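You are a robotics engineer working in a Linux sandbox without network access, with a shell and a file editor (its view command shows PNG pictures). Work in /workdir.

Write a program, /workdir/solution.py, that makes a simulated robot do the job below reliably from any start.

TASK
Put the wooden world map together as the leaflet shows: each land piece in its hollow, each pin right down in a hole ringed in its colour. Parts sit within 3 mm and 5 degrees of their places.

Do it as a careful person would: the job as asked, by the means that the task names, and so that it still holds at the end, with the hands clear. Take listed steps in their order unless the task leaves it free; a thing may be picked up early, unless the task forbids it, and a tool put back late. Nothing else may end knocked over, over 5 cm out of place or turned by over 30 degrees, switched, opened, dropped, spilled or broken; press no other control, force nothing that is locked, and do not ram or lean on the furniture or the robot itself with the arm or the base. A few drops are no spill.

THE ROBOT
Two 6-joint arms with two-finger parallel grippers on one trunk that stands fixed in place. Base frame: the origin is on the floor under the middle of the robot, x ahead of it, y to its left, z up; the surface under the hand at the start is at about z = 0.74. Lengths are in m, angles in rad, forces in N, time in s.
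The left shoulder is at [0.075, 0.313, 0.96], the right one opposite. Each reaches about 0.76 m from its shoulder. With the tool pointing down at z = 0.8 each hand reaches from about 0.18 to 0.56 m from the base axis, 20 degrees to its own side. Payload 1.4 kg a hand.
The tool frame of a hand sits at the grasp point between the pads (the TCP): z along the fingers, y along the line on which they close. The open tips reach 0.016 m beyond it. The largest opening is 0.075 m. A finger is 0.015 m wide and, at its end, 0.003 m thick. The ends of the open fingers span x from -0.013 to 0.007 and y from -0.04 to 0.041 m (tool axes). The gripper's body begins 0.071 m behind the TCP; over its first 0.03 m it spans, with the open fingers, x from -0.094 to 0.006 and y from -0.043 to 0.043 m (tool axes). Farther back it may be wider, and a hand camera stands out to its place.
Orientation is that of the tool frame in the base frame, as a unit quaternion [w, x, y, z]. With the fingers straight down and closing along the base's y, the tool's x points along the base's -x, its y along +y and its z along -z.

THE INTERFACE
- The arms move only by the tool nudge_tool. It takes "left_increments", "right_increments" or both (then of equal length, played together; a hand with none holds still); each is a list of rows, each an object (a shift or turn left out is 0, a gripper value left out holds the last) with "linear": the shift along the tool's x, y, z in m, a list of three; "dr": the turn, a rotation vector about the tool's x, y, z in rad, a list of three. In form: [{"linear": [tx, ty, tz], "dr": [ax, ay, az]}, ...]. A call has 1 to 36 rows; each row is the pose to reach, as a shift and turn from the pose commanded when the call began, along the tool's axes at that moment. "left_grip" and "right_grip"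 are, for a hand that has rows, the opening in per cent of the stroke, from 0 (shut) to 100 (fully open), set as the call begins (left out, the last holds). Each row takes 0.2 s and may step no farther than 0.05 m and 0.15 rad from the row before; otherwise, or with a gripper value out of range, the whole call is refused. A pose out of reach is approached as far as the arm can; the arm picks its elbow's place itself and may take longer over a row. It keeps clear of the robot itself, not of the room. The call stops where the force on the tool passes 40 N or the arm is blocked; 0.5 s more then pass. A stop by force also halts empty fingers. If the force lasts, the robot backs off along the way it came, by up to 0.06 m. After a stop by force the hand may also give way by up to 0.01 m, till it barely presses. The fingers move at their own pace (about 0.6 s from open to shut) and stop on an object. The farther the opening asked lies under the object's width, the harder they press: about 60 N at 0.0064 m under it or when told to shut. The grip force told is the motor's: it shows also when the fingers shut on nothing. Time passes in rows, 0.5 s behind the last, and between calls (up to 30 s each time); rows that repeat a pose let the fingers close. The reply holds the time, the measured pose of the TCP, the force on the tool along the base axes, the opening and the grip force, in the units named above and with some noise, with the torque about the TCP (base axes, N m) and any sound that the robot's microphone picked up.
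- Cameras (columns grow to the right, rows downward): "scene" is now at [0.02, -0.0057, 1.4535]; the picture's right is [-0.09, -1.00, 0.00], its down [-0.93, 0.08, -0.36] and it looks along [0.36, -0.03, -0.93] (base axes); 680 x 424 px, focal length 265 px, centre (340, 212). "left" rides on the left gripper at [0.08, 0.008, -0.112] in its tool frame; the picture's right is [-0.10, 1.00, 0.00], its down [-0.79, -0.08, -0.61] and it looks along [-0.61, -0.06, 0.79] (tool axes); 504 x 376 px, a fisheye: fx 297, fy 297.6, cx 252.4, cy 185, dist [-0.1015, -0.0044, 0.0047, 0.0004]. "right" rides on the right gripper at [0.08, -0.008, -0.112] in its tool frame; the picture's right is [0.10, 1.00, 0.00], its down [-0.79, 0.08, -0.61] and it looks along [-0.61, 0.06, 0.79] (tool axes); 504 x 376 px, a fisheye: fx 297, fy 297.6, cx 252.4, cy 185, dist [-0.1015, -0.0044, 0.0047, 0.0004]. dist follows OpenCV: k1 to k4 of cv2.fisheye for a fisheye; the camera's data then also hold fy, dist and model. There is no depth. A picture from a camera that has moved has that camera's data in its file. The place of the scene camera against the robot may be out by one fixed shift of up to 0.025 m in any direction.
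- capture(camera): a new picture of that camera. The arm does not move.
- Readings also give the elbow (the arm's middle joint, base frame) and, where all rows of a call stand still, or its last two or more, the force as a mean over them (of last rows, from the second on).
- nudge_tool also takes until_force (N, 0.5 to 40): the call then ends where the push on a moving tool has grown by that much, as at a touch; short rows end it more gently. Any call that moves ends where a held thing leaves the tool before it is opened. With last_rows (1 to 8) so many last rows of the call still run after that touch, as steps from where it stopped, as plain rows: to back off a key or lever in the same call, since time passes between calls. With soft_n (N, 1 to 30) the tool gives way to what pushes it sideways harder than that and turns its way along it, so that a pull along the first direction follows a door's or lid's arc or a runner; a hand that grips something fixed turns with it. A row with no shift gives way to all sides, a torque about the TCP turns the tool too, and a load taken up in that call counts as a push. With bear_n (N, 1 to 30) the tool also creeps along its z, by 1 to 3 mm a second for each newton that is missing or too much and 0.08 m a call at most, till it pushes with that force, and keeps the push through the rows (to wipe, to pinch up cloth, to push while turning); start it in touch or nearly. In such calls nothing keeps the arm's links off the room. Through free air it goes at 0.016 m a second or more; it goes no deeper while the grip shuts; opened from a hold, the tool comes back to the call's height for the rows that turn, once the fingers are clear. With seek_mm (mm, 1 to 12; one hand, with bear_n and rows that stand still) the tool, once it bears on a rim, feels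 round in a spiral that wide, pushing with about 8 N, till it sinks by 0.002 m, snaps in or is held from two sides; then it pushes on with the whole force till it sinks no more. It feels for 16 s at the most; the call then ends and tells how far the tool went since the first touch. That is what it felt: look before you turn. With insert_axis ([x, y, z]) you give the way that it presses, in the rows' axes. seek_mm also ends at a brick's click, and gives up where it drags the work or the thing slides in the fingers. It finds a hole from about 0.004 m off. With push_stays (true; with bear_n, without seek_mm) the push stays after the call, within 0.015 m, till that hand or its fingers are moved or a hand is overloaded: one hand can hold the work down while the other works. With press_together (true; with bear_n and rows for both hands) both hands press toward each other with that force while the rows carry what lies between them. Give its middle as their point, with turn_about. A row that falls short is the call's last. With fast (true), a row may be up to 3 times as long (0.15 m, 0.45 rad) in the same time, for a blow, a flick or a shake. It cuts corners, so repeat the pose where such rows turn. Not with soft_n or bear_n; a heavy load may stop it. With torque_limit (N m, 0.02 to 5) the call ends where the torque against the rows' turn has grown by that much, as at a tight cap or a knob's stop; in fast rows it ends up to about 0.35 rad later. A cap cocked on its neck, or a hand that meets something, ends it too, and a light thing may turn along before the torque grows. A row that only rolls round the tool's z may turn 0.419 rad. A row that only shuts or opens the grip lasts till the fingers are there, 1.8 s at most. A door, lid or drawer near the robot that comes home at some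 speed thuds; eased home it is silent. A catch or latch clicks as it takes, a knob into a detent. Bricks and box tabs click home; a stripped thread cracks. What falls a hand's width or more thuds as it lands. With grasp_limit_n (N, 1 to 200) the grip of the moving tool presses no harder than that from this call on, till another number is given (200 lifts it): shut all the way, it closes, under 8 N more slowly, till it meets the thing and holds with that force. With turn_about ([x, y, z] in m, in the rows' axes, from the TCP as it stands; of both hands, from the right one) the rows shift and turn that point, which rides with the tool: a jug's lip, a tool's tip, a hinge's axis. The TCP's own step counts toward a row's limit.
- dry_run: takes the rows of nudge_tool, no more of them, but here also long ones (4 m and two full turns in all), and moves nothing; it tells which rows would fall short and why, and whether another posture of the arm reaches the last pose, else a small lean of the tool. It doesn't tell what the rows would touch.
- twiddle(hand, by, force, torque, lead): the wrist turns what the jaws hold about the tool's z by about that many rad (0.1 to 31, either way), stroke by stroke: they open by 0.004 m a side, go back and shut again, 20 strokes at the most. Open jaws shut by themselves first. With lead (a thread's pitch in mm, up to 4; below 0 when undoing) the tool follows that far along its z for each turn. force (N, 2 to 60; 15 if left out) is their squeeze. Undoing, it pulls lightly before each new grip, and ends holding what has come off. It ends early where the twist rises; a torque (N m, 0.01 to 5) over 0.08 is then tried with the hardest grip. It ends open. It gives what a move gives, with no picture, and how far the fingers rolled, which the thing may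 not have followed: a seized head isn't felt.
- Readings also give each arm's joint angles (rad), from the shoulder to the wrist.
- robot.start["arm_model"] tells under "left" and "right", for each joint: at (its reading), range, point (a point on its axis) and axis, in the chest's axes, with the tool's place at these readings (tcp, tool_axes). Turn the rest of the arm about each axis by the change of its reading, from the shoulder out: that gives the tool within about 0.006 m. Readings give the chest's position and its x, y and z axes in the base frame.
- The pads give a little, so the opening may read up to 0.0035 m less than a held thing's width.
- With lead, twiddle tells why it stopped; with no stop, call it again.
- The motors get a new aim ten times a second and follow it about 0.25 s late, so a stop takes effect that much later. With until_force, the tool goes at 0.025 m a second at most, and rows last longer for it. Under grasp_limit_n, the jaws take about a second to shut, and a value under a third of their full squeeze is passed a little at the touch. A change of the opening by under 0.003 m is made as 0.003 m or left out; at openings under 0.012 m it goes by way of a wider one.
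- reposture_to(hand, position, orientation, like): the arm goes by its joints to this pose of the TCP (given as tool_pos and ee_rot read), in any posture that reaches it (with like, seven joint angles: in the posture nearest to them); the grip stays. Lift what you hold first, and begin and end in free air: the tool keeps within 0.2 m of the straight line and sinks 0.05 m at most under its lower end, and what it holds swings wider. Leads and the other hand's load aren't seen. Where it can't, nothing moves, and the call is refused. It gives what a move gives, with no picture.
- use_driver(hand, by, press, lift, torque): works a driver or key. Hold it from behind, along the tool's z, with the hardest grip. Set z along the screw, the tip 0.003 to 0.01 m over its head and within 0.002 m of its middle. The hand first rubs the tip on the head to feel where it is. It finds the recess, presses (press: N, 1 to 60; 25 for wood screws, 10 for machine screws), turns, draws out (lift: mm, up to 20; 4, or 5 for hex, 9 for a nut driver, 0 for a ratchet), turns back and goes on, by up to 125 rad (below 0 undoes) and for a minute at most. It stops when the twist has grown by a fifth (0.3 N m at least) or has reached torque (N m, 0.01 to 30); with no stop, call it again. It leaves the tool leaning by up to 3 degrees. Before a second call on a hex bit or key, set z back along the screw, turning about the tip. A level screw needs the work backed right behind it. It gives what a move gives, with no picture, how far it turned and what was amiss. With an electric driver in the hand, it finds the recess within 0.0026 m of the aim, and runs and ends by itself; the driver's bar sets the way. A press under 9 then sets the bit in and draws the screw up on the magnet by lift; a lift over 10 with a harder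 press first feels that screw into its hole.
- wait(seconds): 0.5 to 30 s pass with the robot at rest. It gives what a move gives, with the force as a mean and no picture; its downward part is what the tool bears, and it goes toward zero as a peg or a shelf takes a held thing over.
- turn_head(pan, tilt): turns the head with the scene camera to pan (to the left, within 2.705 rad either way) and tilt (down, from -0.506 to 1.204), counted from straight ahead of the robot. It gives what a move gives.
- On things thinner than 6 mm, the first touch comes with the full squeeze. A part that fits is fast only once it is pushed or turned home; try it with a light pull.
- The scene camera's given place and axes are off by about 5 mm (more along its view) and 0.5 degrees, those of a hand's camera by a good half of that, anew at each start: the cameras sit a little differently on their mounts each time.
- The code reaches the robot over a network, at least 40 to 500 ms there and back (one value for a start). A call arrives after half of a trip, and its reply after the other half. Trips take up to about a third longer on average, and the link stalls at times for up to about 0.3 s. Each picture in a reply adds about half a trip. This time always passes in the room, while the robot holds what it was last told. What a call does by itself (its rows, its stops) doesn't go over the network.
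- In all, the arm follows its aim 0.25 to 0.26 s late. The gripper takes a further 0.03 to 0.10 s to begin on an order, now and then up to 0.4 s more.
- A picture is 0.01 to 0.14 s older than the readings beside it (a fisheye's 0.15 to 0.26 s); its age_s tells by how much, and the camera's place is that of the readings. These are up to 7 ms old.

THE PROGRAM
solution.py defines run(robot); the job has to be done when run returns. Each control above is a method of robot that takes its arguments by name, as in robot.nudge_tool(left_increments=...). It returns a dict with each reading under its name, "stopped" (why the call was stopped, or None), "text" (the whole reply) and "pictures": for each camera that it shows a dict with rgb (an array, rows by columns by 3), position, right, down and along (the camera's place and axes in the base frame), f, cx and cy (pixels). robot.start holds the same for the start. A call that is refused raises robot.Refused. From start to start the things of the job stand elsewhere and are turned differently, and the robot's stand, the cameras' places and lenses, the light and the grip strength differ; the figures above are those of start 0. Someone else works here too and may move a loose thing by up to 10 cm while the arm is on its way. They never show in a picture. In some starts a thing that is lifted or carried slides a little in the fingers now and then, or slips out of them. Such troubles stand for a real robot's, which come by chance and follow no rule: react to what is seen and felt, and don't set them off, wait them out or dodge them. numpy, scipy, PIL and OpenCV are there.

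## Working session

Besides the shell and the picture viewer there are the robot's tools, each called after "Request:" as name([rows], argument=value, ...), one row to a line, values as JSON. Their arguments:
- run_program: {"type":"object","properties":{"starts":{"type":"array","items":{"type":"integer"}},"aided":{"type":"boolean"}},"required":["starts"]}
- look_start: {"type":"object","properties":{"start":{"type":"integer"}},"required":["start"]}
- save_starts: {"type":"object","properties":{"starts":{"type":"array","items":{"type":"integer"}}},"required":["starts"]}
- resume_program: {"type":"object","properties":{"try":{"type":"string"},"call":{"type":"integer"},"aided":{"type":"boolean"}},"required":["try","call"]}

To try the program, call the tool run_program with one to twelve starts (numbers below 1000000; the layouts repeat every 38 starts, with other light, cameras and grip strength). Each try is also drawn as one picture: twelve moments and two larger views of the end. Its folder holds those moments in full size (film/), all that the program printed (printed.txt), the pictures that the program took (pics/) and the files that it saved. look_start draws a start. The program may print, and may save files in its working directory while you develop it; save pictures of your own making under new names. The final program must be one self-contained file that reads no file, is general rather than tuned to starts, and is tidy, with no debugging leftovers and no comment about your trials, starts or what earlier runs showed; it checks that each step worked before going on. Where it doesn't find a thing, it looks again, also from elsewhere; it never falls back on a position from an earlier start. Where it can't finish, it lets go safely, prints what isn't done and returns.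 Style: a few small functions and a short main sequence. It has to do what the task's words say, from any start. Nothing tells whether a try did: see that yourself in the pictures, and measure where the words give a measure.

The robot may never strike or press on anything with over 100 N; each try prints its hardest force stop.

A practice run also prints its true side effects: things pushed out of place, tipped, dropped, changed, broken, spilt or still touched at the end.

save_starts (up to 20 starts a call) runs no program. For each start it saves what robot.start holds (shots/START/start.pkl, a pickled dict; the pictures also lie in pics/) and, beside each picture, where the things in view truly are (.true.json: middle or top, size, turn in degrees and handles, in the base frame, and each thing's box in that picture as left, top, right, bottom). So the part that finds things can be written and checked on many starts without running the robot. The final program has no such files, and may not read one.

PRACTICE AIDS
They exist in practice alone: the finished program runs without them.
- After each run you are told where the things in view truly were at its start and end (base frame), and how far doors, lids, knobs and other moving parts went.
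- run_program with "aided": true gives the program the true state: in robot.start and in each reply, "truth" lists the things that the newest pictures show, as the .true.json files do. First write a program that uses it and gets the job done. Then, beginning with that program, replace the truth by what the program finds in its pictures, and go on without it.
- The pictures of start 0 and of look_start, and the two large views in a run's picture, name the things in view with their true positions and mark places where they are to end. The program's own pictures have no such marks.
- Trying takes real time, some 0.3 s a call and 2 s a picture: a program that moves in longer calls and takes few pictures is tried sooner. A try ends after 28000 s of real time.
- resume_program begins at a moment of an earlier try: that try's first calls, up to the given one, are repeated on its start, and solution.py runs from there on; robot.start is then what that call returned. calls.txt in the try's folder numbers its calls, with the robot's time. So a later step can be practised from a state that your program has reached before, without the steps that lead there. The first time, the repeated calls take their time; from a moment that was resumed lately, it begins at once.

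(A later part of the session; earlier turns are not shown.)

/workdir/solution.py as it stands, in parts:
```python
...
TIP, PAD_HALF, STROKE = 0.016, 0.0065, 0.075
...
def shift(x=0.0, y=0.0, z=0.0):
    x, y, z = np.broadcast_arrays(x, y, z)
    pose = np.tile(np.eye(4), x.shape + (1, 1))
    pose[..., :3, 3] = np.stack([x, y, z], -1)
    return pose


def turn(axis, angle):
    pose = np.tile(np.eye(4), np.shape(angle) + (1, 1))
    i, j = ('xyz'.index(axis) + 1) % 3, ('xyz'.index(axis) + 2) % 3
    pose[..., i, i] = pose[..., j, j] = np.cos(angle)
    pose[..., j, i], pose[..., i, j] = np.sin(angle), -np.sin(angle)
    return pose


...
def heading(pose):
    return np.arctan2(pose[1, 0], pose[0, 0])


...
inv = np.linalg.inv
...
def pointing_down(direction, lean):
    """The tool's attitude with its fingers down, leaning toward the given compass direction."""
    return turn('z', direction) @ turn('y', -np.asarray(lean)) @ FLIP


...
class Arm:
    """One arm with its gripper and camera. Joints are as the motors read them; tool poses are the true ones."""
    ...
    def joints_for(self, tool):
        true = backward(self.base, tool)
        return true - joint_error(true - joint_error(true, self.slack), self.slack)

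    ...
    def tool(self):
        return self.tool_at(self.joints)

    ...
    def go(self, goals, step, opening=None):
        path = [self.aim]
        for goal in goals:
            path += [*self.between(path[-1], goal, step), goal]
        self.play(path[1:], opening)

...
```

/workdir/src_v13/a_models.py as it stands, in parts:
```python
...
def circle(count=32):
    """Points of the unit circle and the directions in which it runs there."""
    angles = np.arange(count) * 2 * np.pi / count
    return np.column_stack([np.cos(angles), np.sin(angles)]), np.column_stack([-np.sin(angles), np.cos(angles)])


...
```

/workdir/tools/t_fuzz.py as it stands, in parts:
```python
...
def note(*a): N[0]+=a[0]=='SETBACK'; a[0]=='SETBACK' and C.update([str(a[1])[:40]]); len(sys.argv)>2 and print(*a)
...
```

View /workdir/v/m1.png

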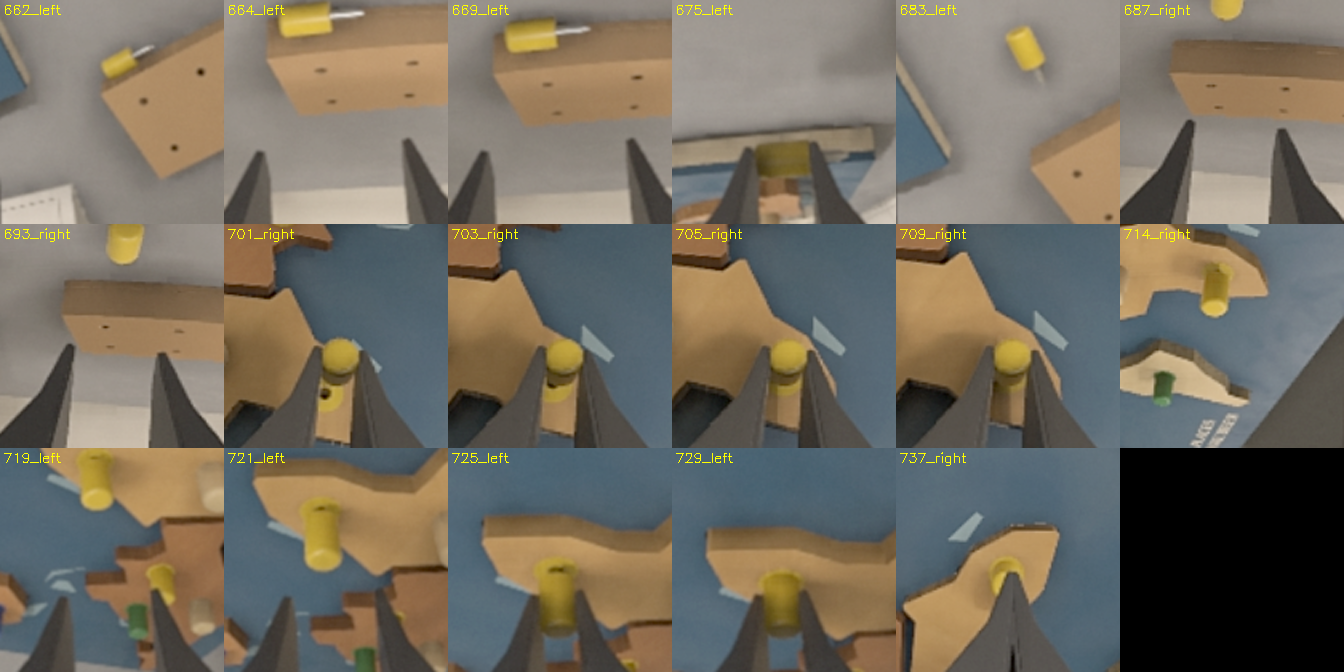

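View /workdir/v/m.png

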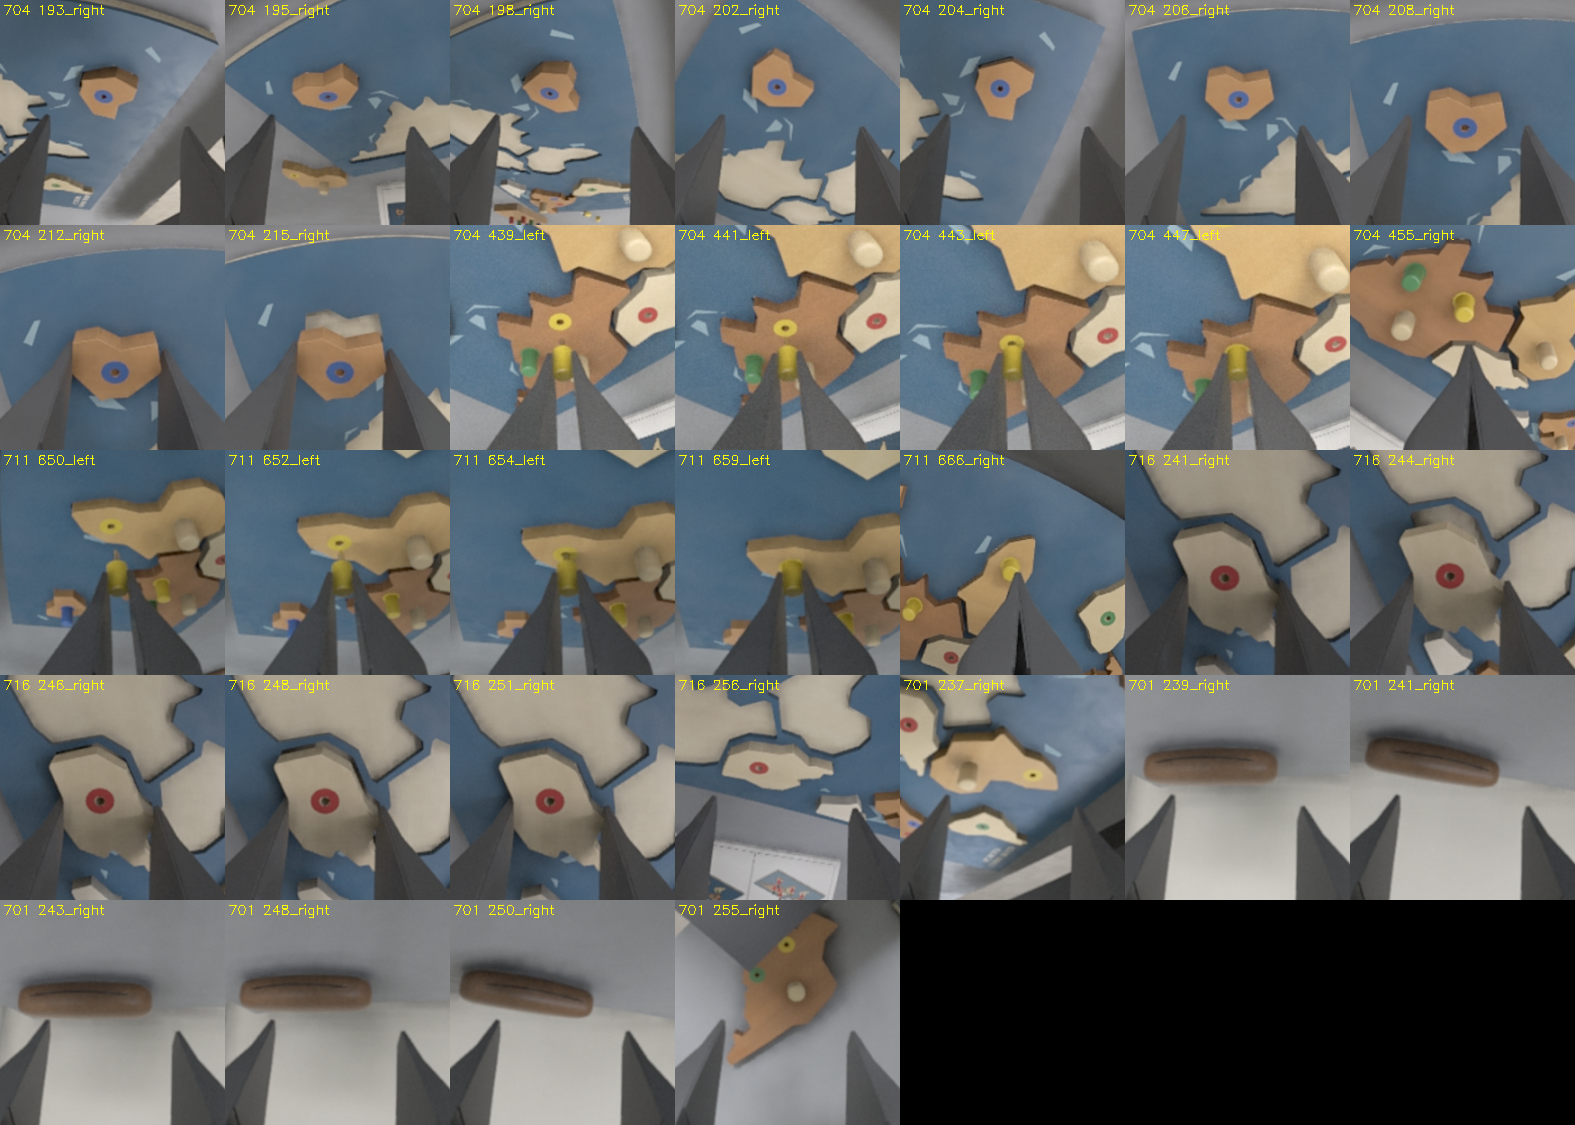

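```bash
cd /workdir && echo 646 649 652 658 661 664 667 670 673 676 679 | xargs -n1 -P2 sh -c 'OMP_NUM_THREADS=1 python tools/t_again.py 046_start$0 9999 > /tmp/$0.txt 2>&1'; cat > tools/t_na.py <<'E'
import re,glob,numpy as np,sys,collections
import cv2
fs=sorted(glob.glob('/tmp/[67][0-9][0-9].txt'))+sorted(glob.glob('/workdir/runs/03[58]*/printed.txt'))+sorted(glob.glob('/workdir/runs/045*/printed.txt'))
N=collections.defaultdict(list); D=collections.defaultdict(list)
for f in fs:
    txt=open(f,errors='ignore').read()
    rows=collections.defaultdict(list)
    for m in re.finditer(r'INSERT ([A-Z][A-Za-z ]*) \[([^\]]*)\] \[([^\]]*)\]',txt):
        rows[m[1]].append([float(x) for x in (m[2]+' '+m[3]).split()])
    for k,v in rows.items(): N[k].append(len(v)-1); D[k].append((f,np.array(v)))
for k in N: print(k,np.mean(N[k]).round(1),sorted(N[k])[-8:],'success at',np.mean([v[-1] for f,v in D[k]],0).round(2),np.std([v[-1] for f,v in D[k]],0).round(2))
ims=[]
for k in ('North America','Europe','Asia','Australia'):
    im=np.full((400,400,3),255,'uint8'); cv2.putText(im,k,(3,14),0,0.5,(0,0,0))
    for r in (1,2): cv2.circle(im,(200,200),80*r,(200,200,200))
    for f,v in D[k]:
        for i,r in enumerate(v[1:],1): cv2.circle(im,(int(200+80*r[0]),int(200-80*r[1])),3,(0,160,0) if i==len(v)-1 else (0,0,255) if abs(r[5])<8 else (255,0,0),-1)
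    ims.append(im)
cv2.imwrite('/workdir/v/m.png',np.hstack(ims))
np.set_printoptions(precision=1,suppress=True,linewidth=200)
for f,v in D['North America']:
    if len(v)>7: print(f[-28:]); print(v[:9].T)
E
python tools/t_na.py
```

```text
Greenland 1.5 [2, 2, 3, 3, 3, 3, 4, 5] success at [ 0.21 -0.38 -0.19  4.12 -1.32  0.35] [0.51 0.47 0.52 6.04 5.3  3.75]
South America 1.9 [3, 4, 4, 4, 4, 5, 6, 7] success at [-0.09 -0.04 -0.37 -2.32 -2.18 -1.33] [0.46 0.45 2.18 9.41 7.06 3.69]
North America 4.0 [8, 8, 9, 10, 14, 17, 20, 21] success at [-0.2  -0.27  0.21  1.98  1.21 -0.46] [0.52 0.5  0.58 5.9  4.94 2.35]
Australia 2.2 [4, 5, 5, 5, 5, 5, 6, 6] success at [ 0.19  0.07 -0.2   4.44  2.39  0.33] [ 0.77  0.51  1.2  10.08  8.35  5.23]
Europe 2.2 [3, 3, 4, 4, 4, 5, 6, 10] success at [ 0.08  0.21  0.57  6.31 -0.21 -9.67] [ 1.15  0.63  3.69 15.03  8.9  80.23]
Africa 2.0 [3, 3, 3, 3, 5, 8, 10, 18] success at [-0.18  0.1  -0.44 -4.62 -0.72  1.08] [0.5  0.51 0.53 6.15 4.87 3.47]
Asia 1.9 [3, 4, 4, 4, 5, 5, 5, 7] success at [-0.32  0.1  -0.43 -3.16  0.38 -0.03] [0.38 0.47 0.35 4.52 3.52 2.77]
/tmp/670.txt
[[-0.7  1.6 -1.7  1.4 -2.4  1.3 -1.8  1.5 -1.8]
 [ 1.1 -0.6  0.6 -1.7 -0.4 -1.2 -0.6 -0.6  1.1]
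 [ 8.2  5.3  4.9  5.1  5.3  5.1  5.2  5.1  5.1]
 [ 3.1  5.2 -3.2  4.4 -5.5  1.1 -1.7  4.2 -1.6]
 [-6.3 -0.4  7.2  2.   1.9  4.3  3.9  2.8  4.4]
 [ 1.8  1.5  0.5  0.2  0.3 -4.6 -3.1 -3.3 -1.3]]
/tmp/691.txt
[[ -0.7   1.4   0.3  -1.9   1.1  -1.4   1.1   0.4  -0.6]
 [  0.9  -0.9  -0.6   0.7  -1.1   0.5   0.    0.6  -0.3]
 [  7.8   4.8   4.6   4.7   4.7   4.1   4.8   4.4  -0.2]
 [  3.    7.8   5.2  -0.4   2.3 -32.8   0.3   6.7   2.3]
 [ -5.8  -3.4   1.1   3.    1.8   7.8   1.6   6.9  -0.1]
 [  3.5   3.3  -2.3  -2.1  -4.2   0.8   2.5   3.   -1.8]]
/tmp/693.txt
[[  0.5   1.2  -1.3  -0.3  -0.8  -0.9   1.2  -1.3   0.5]
 [ -0.   -0.6   1.2  -1.8  -1.5  -0.8  -1.2   1.4  -0.9]
 [  6.2   5.1   5.    5.4   4.6   4.    5.2   5.    0.2]
 [  2.2  12.6   3.3   9.2   6.5  -8.1  13.3   5.5  11. ]
 [-10.4   1.    5.8 -14.4  13.2 -28.6  -0.2   4.1   2. ]
 [ -3.9  -2.   -6.9   3.5   6.  -13.9   8.   -0.8   0.5]]
/tmp/708.txt
[[ 0.3  0.4  0.3  0.4  0.4 -2.9  1.9 -3.3  1.9]
 [ 0.2 -0.   0.1 -0.2 -1.3  0.4 -1.3  0.5 -1. ]
 [ 8.5  5.   5.   4.7  5.   5.1  4.8  5.2  5.2]
 [ 5.8  8.7  8.  11.1  4.9 -0.8  3.8 -5.7  6.9]
 [-2.5 -1.3  0.4  3.9 -1.4  3.1  3.5  2.2 -0.5]
 [ 1.4  1.5  1.2  1.4 -9.1 -7.6 -0.3 -0.4  0.8]]
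/tmp/711.txt
[[  0.5  -0.2  -0.3  -0.5  -0.3  -0.2   1.4  -1.2   1.1]
 [ -0.2   0.3   0.2  -0.4  -0.3   0.   -1.1   0.6   0.2]
 [  9.    4.1   4.3   4.4   4.1   3.9   7.    7.2   8.9]
 [ -5.2  16.6  23.4  24.9  26.3  24.7  18.7   3.   27.7]
 [ -4.3   5.9   8.6   7.8   5.6   8.4   7.2 -28.    9.4]
 [  3.3   3.8   0.1  -3.6  -1.9   0.6   0.3 -17.2  30. ]]
uns/035_start502/printed.txt
[[-2.5  0.6 -2.5  1.9 -0.2 -0.   0.9 -1.1  1.8]
 [-1.1 -2.5  1.6 -0.9 -0.4  1.1  0.6  1.9  0.7]
 [ 7.7  7.2  7.6  6.2  5.   7.   7.2  6.9  7.5]
 [16.9 19.7 14.8 10.2 20.4 21.  22.6 23.2 24.9]
 [12.2 12.1 19.   0.4 64.   7.9 11.9  7.8 12.1]
 [-8.5 -3.6  0.8 -2.1  0.1  2.  -0.2  1.   5.5]]
uns/038_start550/printed.txt
[[ 2.8  3.1 -1.1 -1.  -0.3  0.1 -0.1  0.3]
 [-0.2 -3.5  0.6 -0.5 -1.6 -0.6  0.8 -0.6]
 [ 4.5  4.4  4.4  4.4  4.4  2.   4.5 -0.3]
 [ 3.3 -8.8  2.5  0.5 -5.2 -1.2 -2.2 -6.1]
 [-5.7  2.  -4.5 -4.2  0.4 -1.1 -5.6 -5.2]
 [18.8  8.8 -2.   1.3 -3.9 -1.  -1.1 -0.7]]
uns/038_start559/printed.txt
[[-1.4  0.7 -2.2  1.3 -0.3 -0.2  0.5 -0.8  1. ]
 [-0.3 -1.1  2.  -1.5 -0.2 -0.2 -1.   0.8 -1. ]
 [ 9.6  7.5  7.7  7.2  3.2  3.2  9.3  3.   8.3]
 [ 9.5 22.7 14.1 21.2 28.9 29.7 37.4 26.4 31.7]
 [-1.9  4.5 16.6  4.   6.6  6.3  5.6  8.5  5.9]
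 [ 4.9  0.2 -6.  -3.6 -1.5 -1.2  0.8  0.8  1.9]]
uns/038_start567/printed.txt
[[-0.4  0.5 -2.3  0.6 -1.3  1.   0.7 -0.5  1.1]
 [-0.2 -0.8 -0.3 -1.2  1.2 -0.6 -0.   1.5 -1.1]
 [ 7.   4.9  5.5  5.5  5.5  6.   5.4  5.3  5.7]
 [ 0.  14.4  5.5 11.8  0.6 11.   3.4  2.7  9.7]
 [ 7.6 22.1  9.8  8.2 11.6  7.3 13.5 13.4  8.8]
 [-2.7 -3.5 -1.9 -0.1 -0.8  2.6 -0.1  1.   2.4]]
uns/045_start610/printed.txt
[[  0.5  -1.2   0.4   0.4  -1.7   1.9   0.    0.1]
 [ -0.9  -0.1  -0.6  -0.6   0.7  -0.    0.9  -0.1]
 [  7.7   4.6   4.8   4.8   4.8   5.    4.    0. ]
 [  4.4 -12.7  -0.3   3.6 -16.9  -1.1 -76.7   2.2]
 [ -5.8  -0.5  -4.8   1.2  14.6   2.8  49.5  -1.9]
 [ -2.1  -3.4   2.1   0.6   0.6  -1.3  -4.8   0.2]]
```

View /workdir/v/m.png

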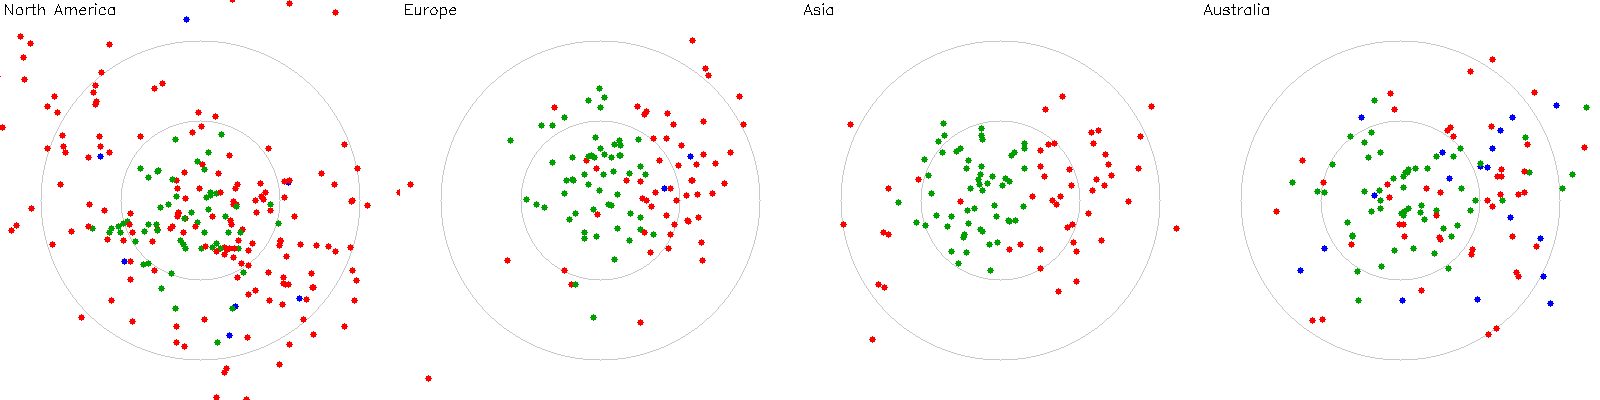

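```bash
cd /workdir && cat tools/build.py | head -70; sed -n 1,58p src/d_arm.py
```

```text
import sys,glob,re,argparse,pickle,base64
p=argparse.ArgumentParser(); p.add_argument('exp',nargs='*'); p.add_argument('--final',action='store_true'); p.add_argument('--resume',nargs=2)
p.add_argument('--calls',type=int,default=750); p.add_argument('--setbacks',type=int,default=8); A=p.parse_args()
s=''.join(open(f).read() for f in sorted(glob.glob('/workdir/src/[a-z]_*.py')))
if A.final:
    s=''.join(l for l in s.splitlines(True) if not re.search(r'(^\s*|: )note\(',l))
else:
    s+='\nMAX_CALLS, MAX_SETBACKS, RESUME = %d, %d, None\n'%(A.calls,A.setbacks)
    if A.resume:
        st=pickle.load(open(glob.glob(f'/workdir/runs/{A.resume[0]}*')[0]+'/states.pkl','rb'))[int(A.resume[1])]
        s+='import pickle, base64\nRESUME = pickle.loads(base64.b64decode(%r))\n'%base64.b64encode(pickle.dumps(st))
    s+=open('/workdir/tools/shim.py').read()
    for a in A.exp: s+='\n'+open(a).read()
compile(s,'solution.py','exec')
open('/workdir/solution.py','w').write(s.rstrip('\n')+'\n'); print(len(s.splitlines()),'lines')

# ---------------------------------------------------------------- the arms

JOINT_LOW = np.array([-2.4, -1.2, 0.36, -1.5, -1.5, -2.03])
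JOINT_HIGH = np.array([2.4, 2.0, 3.0, 1.51, 1.5, 2.03])
STIFFNESS, LONGEST_LEAD, LOW_LIFT = np.array([80, 80, 80, 10, 10, 10]), 0.21, 0.02
UPPER_ARM, FOREARM, ELBOW_SET = 0.264, np.hypot(0.245, 0.06), np.arctan2(0.06, 0.245)
HAND = FLIP @ shift(0.044, 0, 0.1663)


def forward(base, joints):
    """The tool's pose for the joints: waist, shoulder, elbow, wrist pitch, wrist side and roll."""
    waist, shoulder, elbow, pitch, side, roll = np.moveaxis(joints, -1, 0)
    return (base @ turn('z', waist) @ shift(0.02) @ turn('y', shoulder) @ shift(z=UPPER_ARM)
            @ turn('y', elbow - np.pi / 2) @ shift(0.245, 0, 0.06) @ turn('y', pitch - np.pi / 2) @ shift(z=-0.074)
            @ turn('x', side) @ turn('z', roll) @ HAND)


def backward(base, tool):
    """The joints for a pose of the tool; beyond its reach the arm is given as stretched."""
    wrist = inv(base) @ tool @ inv(HAND)
    waist = np.arctan2(wrist[..., 1, 3], wrist[..., 0, 3])
    wrist = turn('z', -waist) @ wrist
    tilt = np.arctan2(wrist[..., 0, 2], wrist[..., 2, 2])
    out, up = wrist[..., 0, 3] - 0.02 + 0.074 * np.sin(tilt), wrist[..., 2, 3] + 0.074 * np.cos(tilt)
    stretch = (out ** 2 + up ** 2 - UPPER_ARM ** 2 - FOREARM ** 2) / (2 * UPPER_ARM * FOREARM)
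    bend = np.arccos(np.clip(stretch, -1, 0.995))
    shoulder = np.arctan2(out, up) - np.arctan2(FOREARM * np.sin(bend), UPPER_ARM + FOREARM * np.cos(bend))
    return np.stack([waist, shoulder, bend + ELBOW_SET, tilt + np.pi - shoulder - bend - ELBOW_SET,
                     -np.arcsin(np.clip(wrist[..., 1, 2], -1, 1)), np.arctan2(wrist[..., 1, 0], wrist[..., 1, 1])], -1)


def within_limits(path):
    return np.clip(np.reshape(path, (-1, 6)), JOINT_LOW - 0.02, JOINT_HIGH + 0.02)


def joint_error(joints, slack):
    """How far the true joints lie from their readings: six offsets, and four that grow with the arm's weight."""
    _, shoulder, elbow, pitch, side, _ = np.moveaxis(joints, -1, 0)
    hand = np.sin(shoulder + elbow + pitch)
    forearm = np.sin(shoulder + elbow - ELBOW_SET) + 0.4 * hand
    weight = [0 * hand, 0.8 * np.sin(shoulder) + 0.5 * forearm, forearm, hand * np.cos(side), -np.sin(side), 0 * hand]
    return slack[:6] + np.stack(weight, -1) * [0, *slack[6:10], 0]


class Arm:
    """One arm with its gripper and camera. Joints are as the motors read them; tool poses are the true ones."""

    def __init__(self, robot, name, side):
        self.robot, self.name, self.side, self.base = robot, name, side, shift(*ARM_FOOT * [1, side, 1])
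        self.slack = np.zeros(10)
        self.take(robot.start)
        self.aim, self.adrift = self.joints, False
        self.mount = inv(forward(self.base, self.joints)) @ View(robot.start['pictures'][name]).pose
        self.grey = None

    def take(self, reply):
        position, orientation, like = (reply[self.name + key] for key in ('_tool_pos', '_ee_rot', '_joint angles'))
```

```bash
cd /workdir && cat > tools/x_runup.py <<'E'
def run(robot):
    arms=[Arm(robot,'left',1),Arm(robot,'right',-1)]
    rng=np.random.default_rng(1)
    for a in arms: a.go([np.array([1.7 * a.side, -0.15, 1.9, 1.3, 0, 0])],0.035,0.0)
    for a,xy in ((arms[0],(0.36,0.04)),(arms[0],(0.46,0.07)),(arms[1],(0.37,-0.05))):
        d=np.arctan2(xy[1]-a.base[1,3],xy[0]-a.base[0,3]); R=turn('z',d)[:2,:2]
        T=shift(*xy,0.758+TIP)@pointing_down(d,0)
        a.go([a.joints_for(shift(z=0.1)@T),a.joints_for(shift(z=0.03)@T)],0.03)
        a.go([a.joints_for(shift(z=-0.022)@T)],0.005); z=a.tool[2,3]; T[2,3]=z+0.001; print(a.name,xy,'surface',z)
        a.go([a.joints_for(shift(z=0.02)@T)],0.005)
        for name,delta in (('plain',None),('in',[0.012,-0.02,0.01,0,0.015,0.015]),('out',[0.012,0.02,-0.035,0,0.015,0.015])):
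            E=[]
            for k in range(12):
                t=shift(*rng.normal(0,0.001,2))@T
                aims=a.joints_for(shift(z=np.array([0.008,-0.001,-0.012]))@t)
                if delta is not None:
                    up=a.joints_for(shift(z=0.014)@t); aims=[up,up+delta,up,*aims[1:]]
                a.go([*aims,aims[-1]],0.004)
                E.append([*(a.tool-t)[:2,3]@R*1000,heading(inv(t)@a.tool)*1000])
            E=np.array(E); print('  ',name,'mean',E.mean(0).round(2),'std',E.std(0).round(2),E[:,0].round(1))
        a.go([a.joints_for(shift(z=0.1)@T)],0.02)
        if xy[0]>0.4: a.go([np.array([1.7 * a.side, -0.15, 1.9, 1.3, 0, 0])],0.035)
E
python tools/build.py --final && cat tools/x_runup.py >> solution.py
```

```text
1781 lines
```

Request:
resume_program(try="051_start708", call=1, aided=true)

```text
start 708: the program crashed; ended at 5 s after 0 calls; force stops 0; side effects: none; picture: runs/053_start708/film.png
truly, at the start (base frame, m): map board middle [0.428, 0.043, 0.749], turned -85.0 degrees; north america piece middle [0.298, 0.351, 0.756], turned -70.0 degrees; south america piece middle [0.557, 0.54, 0.747], turned -115.0 degrees; greenland piece middle [0.445, 0.32, 0.747], turned -152.0 degrees; africa piece middle [0.553, -0.269, 0.756], turned -78.0 degrees; europe piece middle [0.529, -0.376, 0.747], turned -179.0 degrees; asia piece middle [0.369, -0.366, 0.756], turned -97.0 degrees; australia piece middle [0.635, -0.059, 0.747], turned -30.0 degrees; blue map pin middle [0.443, 0.377, 0.746], turned 174.0 degrees; green map pin middle [0.561, 0.354, 0.761], turned -88.0 degrees; red map pin middle [0.562, 0.318, 0.761], turned -88.0 degrees; yellow map pin middle [0.564, 0.282, 0.761], turned -88.0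 degrees; blue map pin middle [0.596, 0.391, 0.761], turned -88.0 degrees; green map pin middle [0.597, 0.355, 0.761], turned -88.0 degrees; red map pin middle [0.598, 0.319, 0.761], turned -88.0 degrees; yellow map pin middle [0.599, 0.283, 0.761], turned -88.0 degrees
truly, at the end (base frame, m): map board middle [0.428, 0.043, 0.749], turned -85.0 degrees; north america piece middle [0.298, 0.351, 0.756], turned -70.0 degrees; south america piece middle [0.557, 0.54, 0.747], turned -115.0 degrees; greenland piece middle [0.445, 0.32, 0.747], turned -152.0 degrees; africa piece middle [0.553, -0.269, 0.756], turned -78.0 degrees; europe piece middle [0.529, -0.376, 0.747], turned -179.0 degrees; asia piece middle [0.369, -0.366, 0.756], turned -97.0 degrees; australia piece middle [0.635, -0.059, 0.747], turned -30.0 degrees; blue map pin middle [0.443, 0.377, 0.746], turned 174.0 degrees; green map pin middle [0.561, 0.354, 0.761], turned -88.0 degrees; red map pin middle [0.562, 0.318, 0.761], turned -88.0 degrees; yellow map pin middle [0.564, 0.282, 0.761], turned -88.0 degrees; blue map pin middle [0.596, 0.391, 0.761], turned -88.0 degrees; green map pin middle [0.597, 0.355, 0.761], turned -88.0 degrees; red map pin middle [0.598, 0.319, 0.761], turned -88.0 degrees; yellow map pin middle [0.599, 0.283, 0.761], turned -88.0 degrees
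Traceback (most recent call last):
  File "solution.py", line 1783, in run
    arms=[Arm(robot,'left',1),Arm(robot,'right',-1)]
          ~~~^^^^^^^^^^^^^^^^
  File "solution.py", line 734, in __init__
    self.mount = inv(forward(self.base, self.joints)) @ View(robot.start['pictures'][name]).pose
                                                             ~~~~~~~~~~~~~~~~~~~~~~~^^^^^^
KeyError: 'left'
```

```bash
cd /workdir && ls && wc -l src/*.py && python tools/build.py --final && awk 'length>120' solution.py | wc -l && grep -c "note(\|truth" solution.py; diff final_051.py solution.py
```

```text
final_033.py
final_043.py
final_046.py
final_051.py
pics
runs
shots
solution.py
src
src_v1
src_v10
src_v11
src_v12
src_v13
src_v2
src_v3
src_v4
src_v5
src_v6
src_v7
src_v8
src_v9
start0
tools
v
  358 src/a_models.py
  171 src/b_vision.py
  155 src/c_find.py
  196 src/d_arm.py
  232 src/e_plan.py
  304 src/f_work.py
  386 src/g_job.py
 1802 total
1781 lines
0
0
664c664,672
<     return right_way_round(view, pose) if is_pin else pose
---
>     pose = right_way_round(view, pose) if is_pin else pose
>     return beside_things(pose, grounds[1]) if is_pin and pose is not None else pose
> 
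> 
> def beside_things(pose, heights):
>     """The nearest pose of a lying pin at which its head doesn't reach into what it lies against."""
>     poses = shift(*np.vstack([far * circle(16)[0] for far in np.arange(0, 0.006, 0.0005)]).T) @ pose
>     core = cylinder(0.003, 0.003, HEAD_LENGTH - 0.003)
>     return poses[np.argmax(clearance(heights, poses, (core, 0)) > 0)]
```

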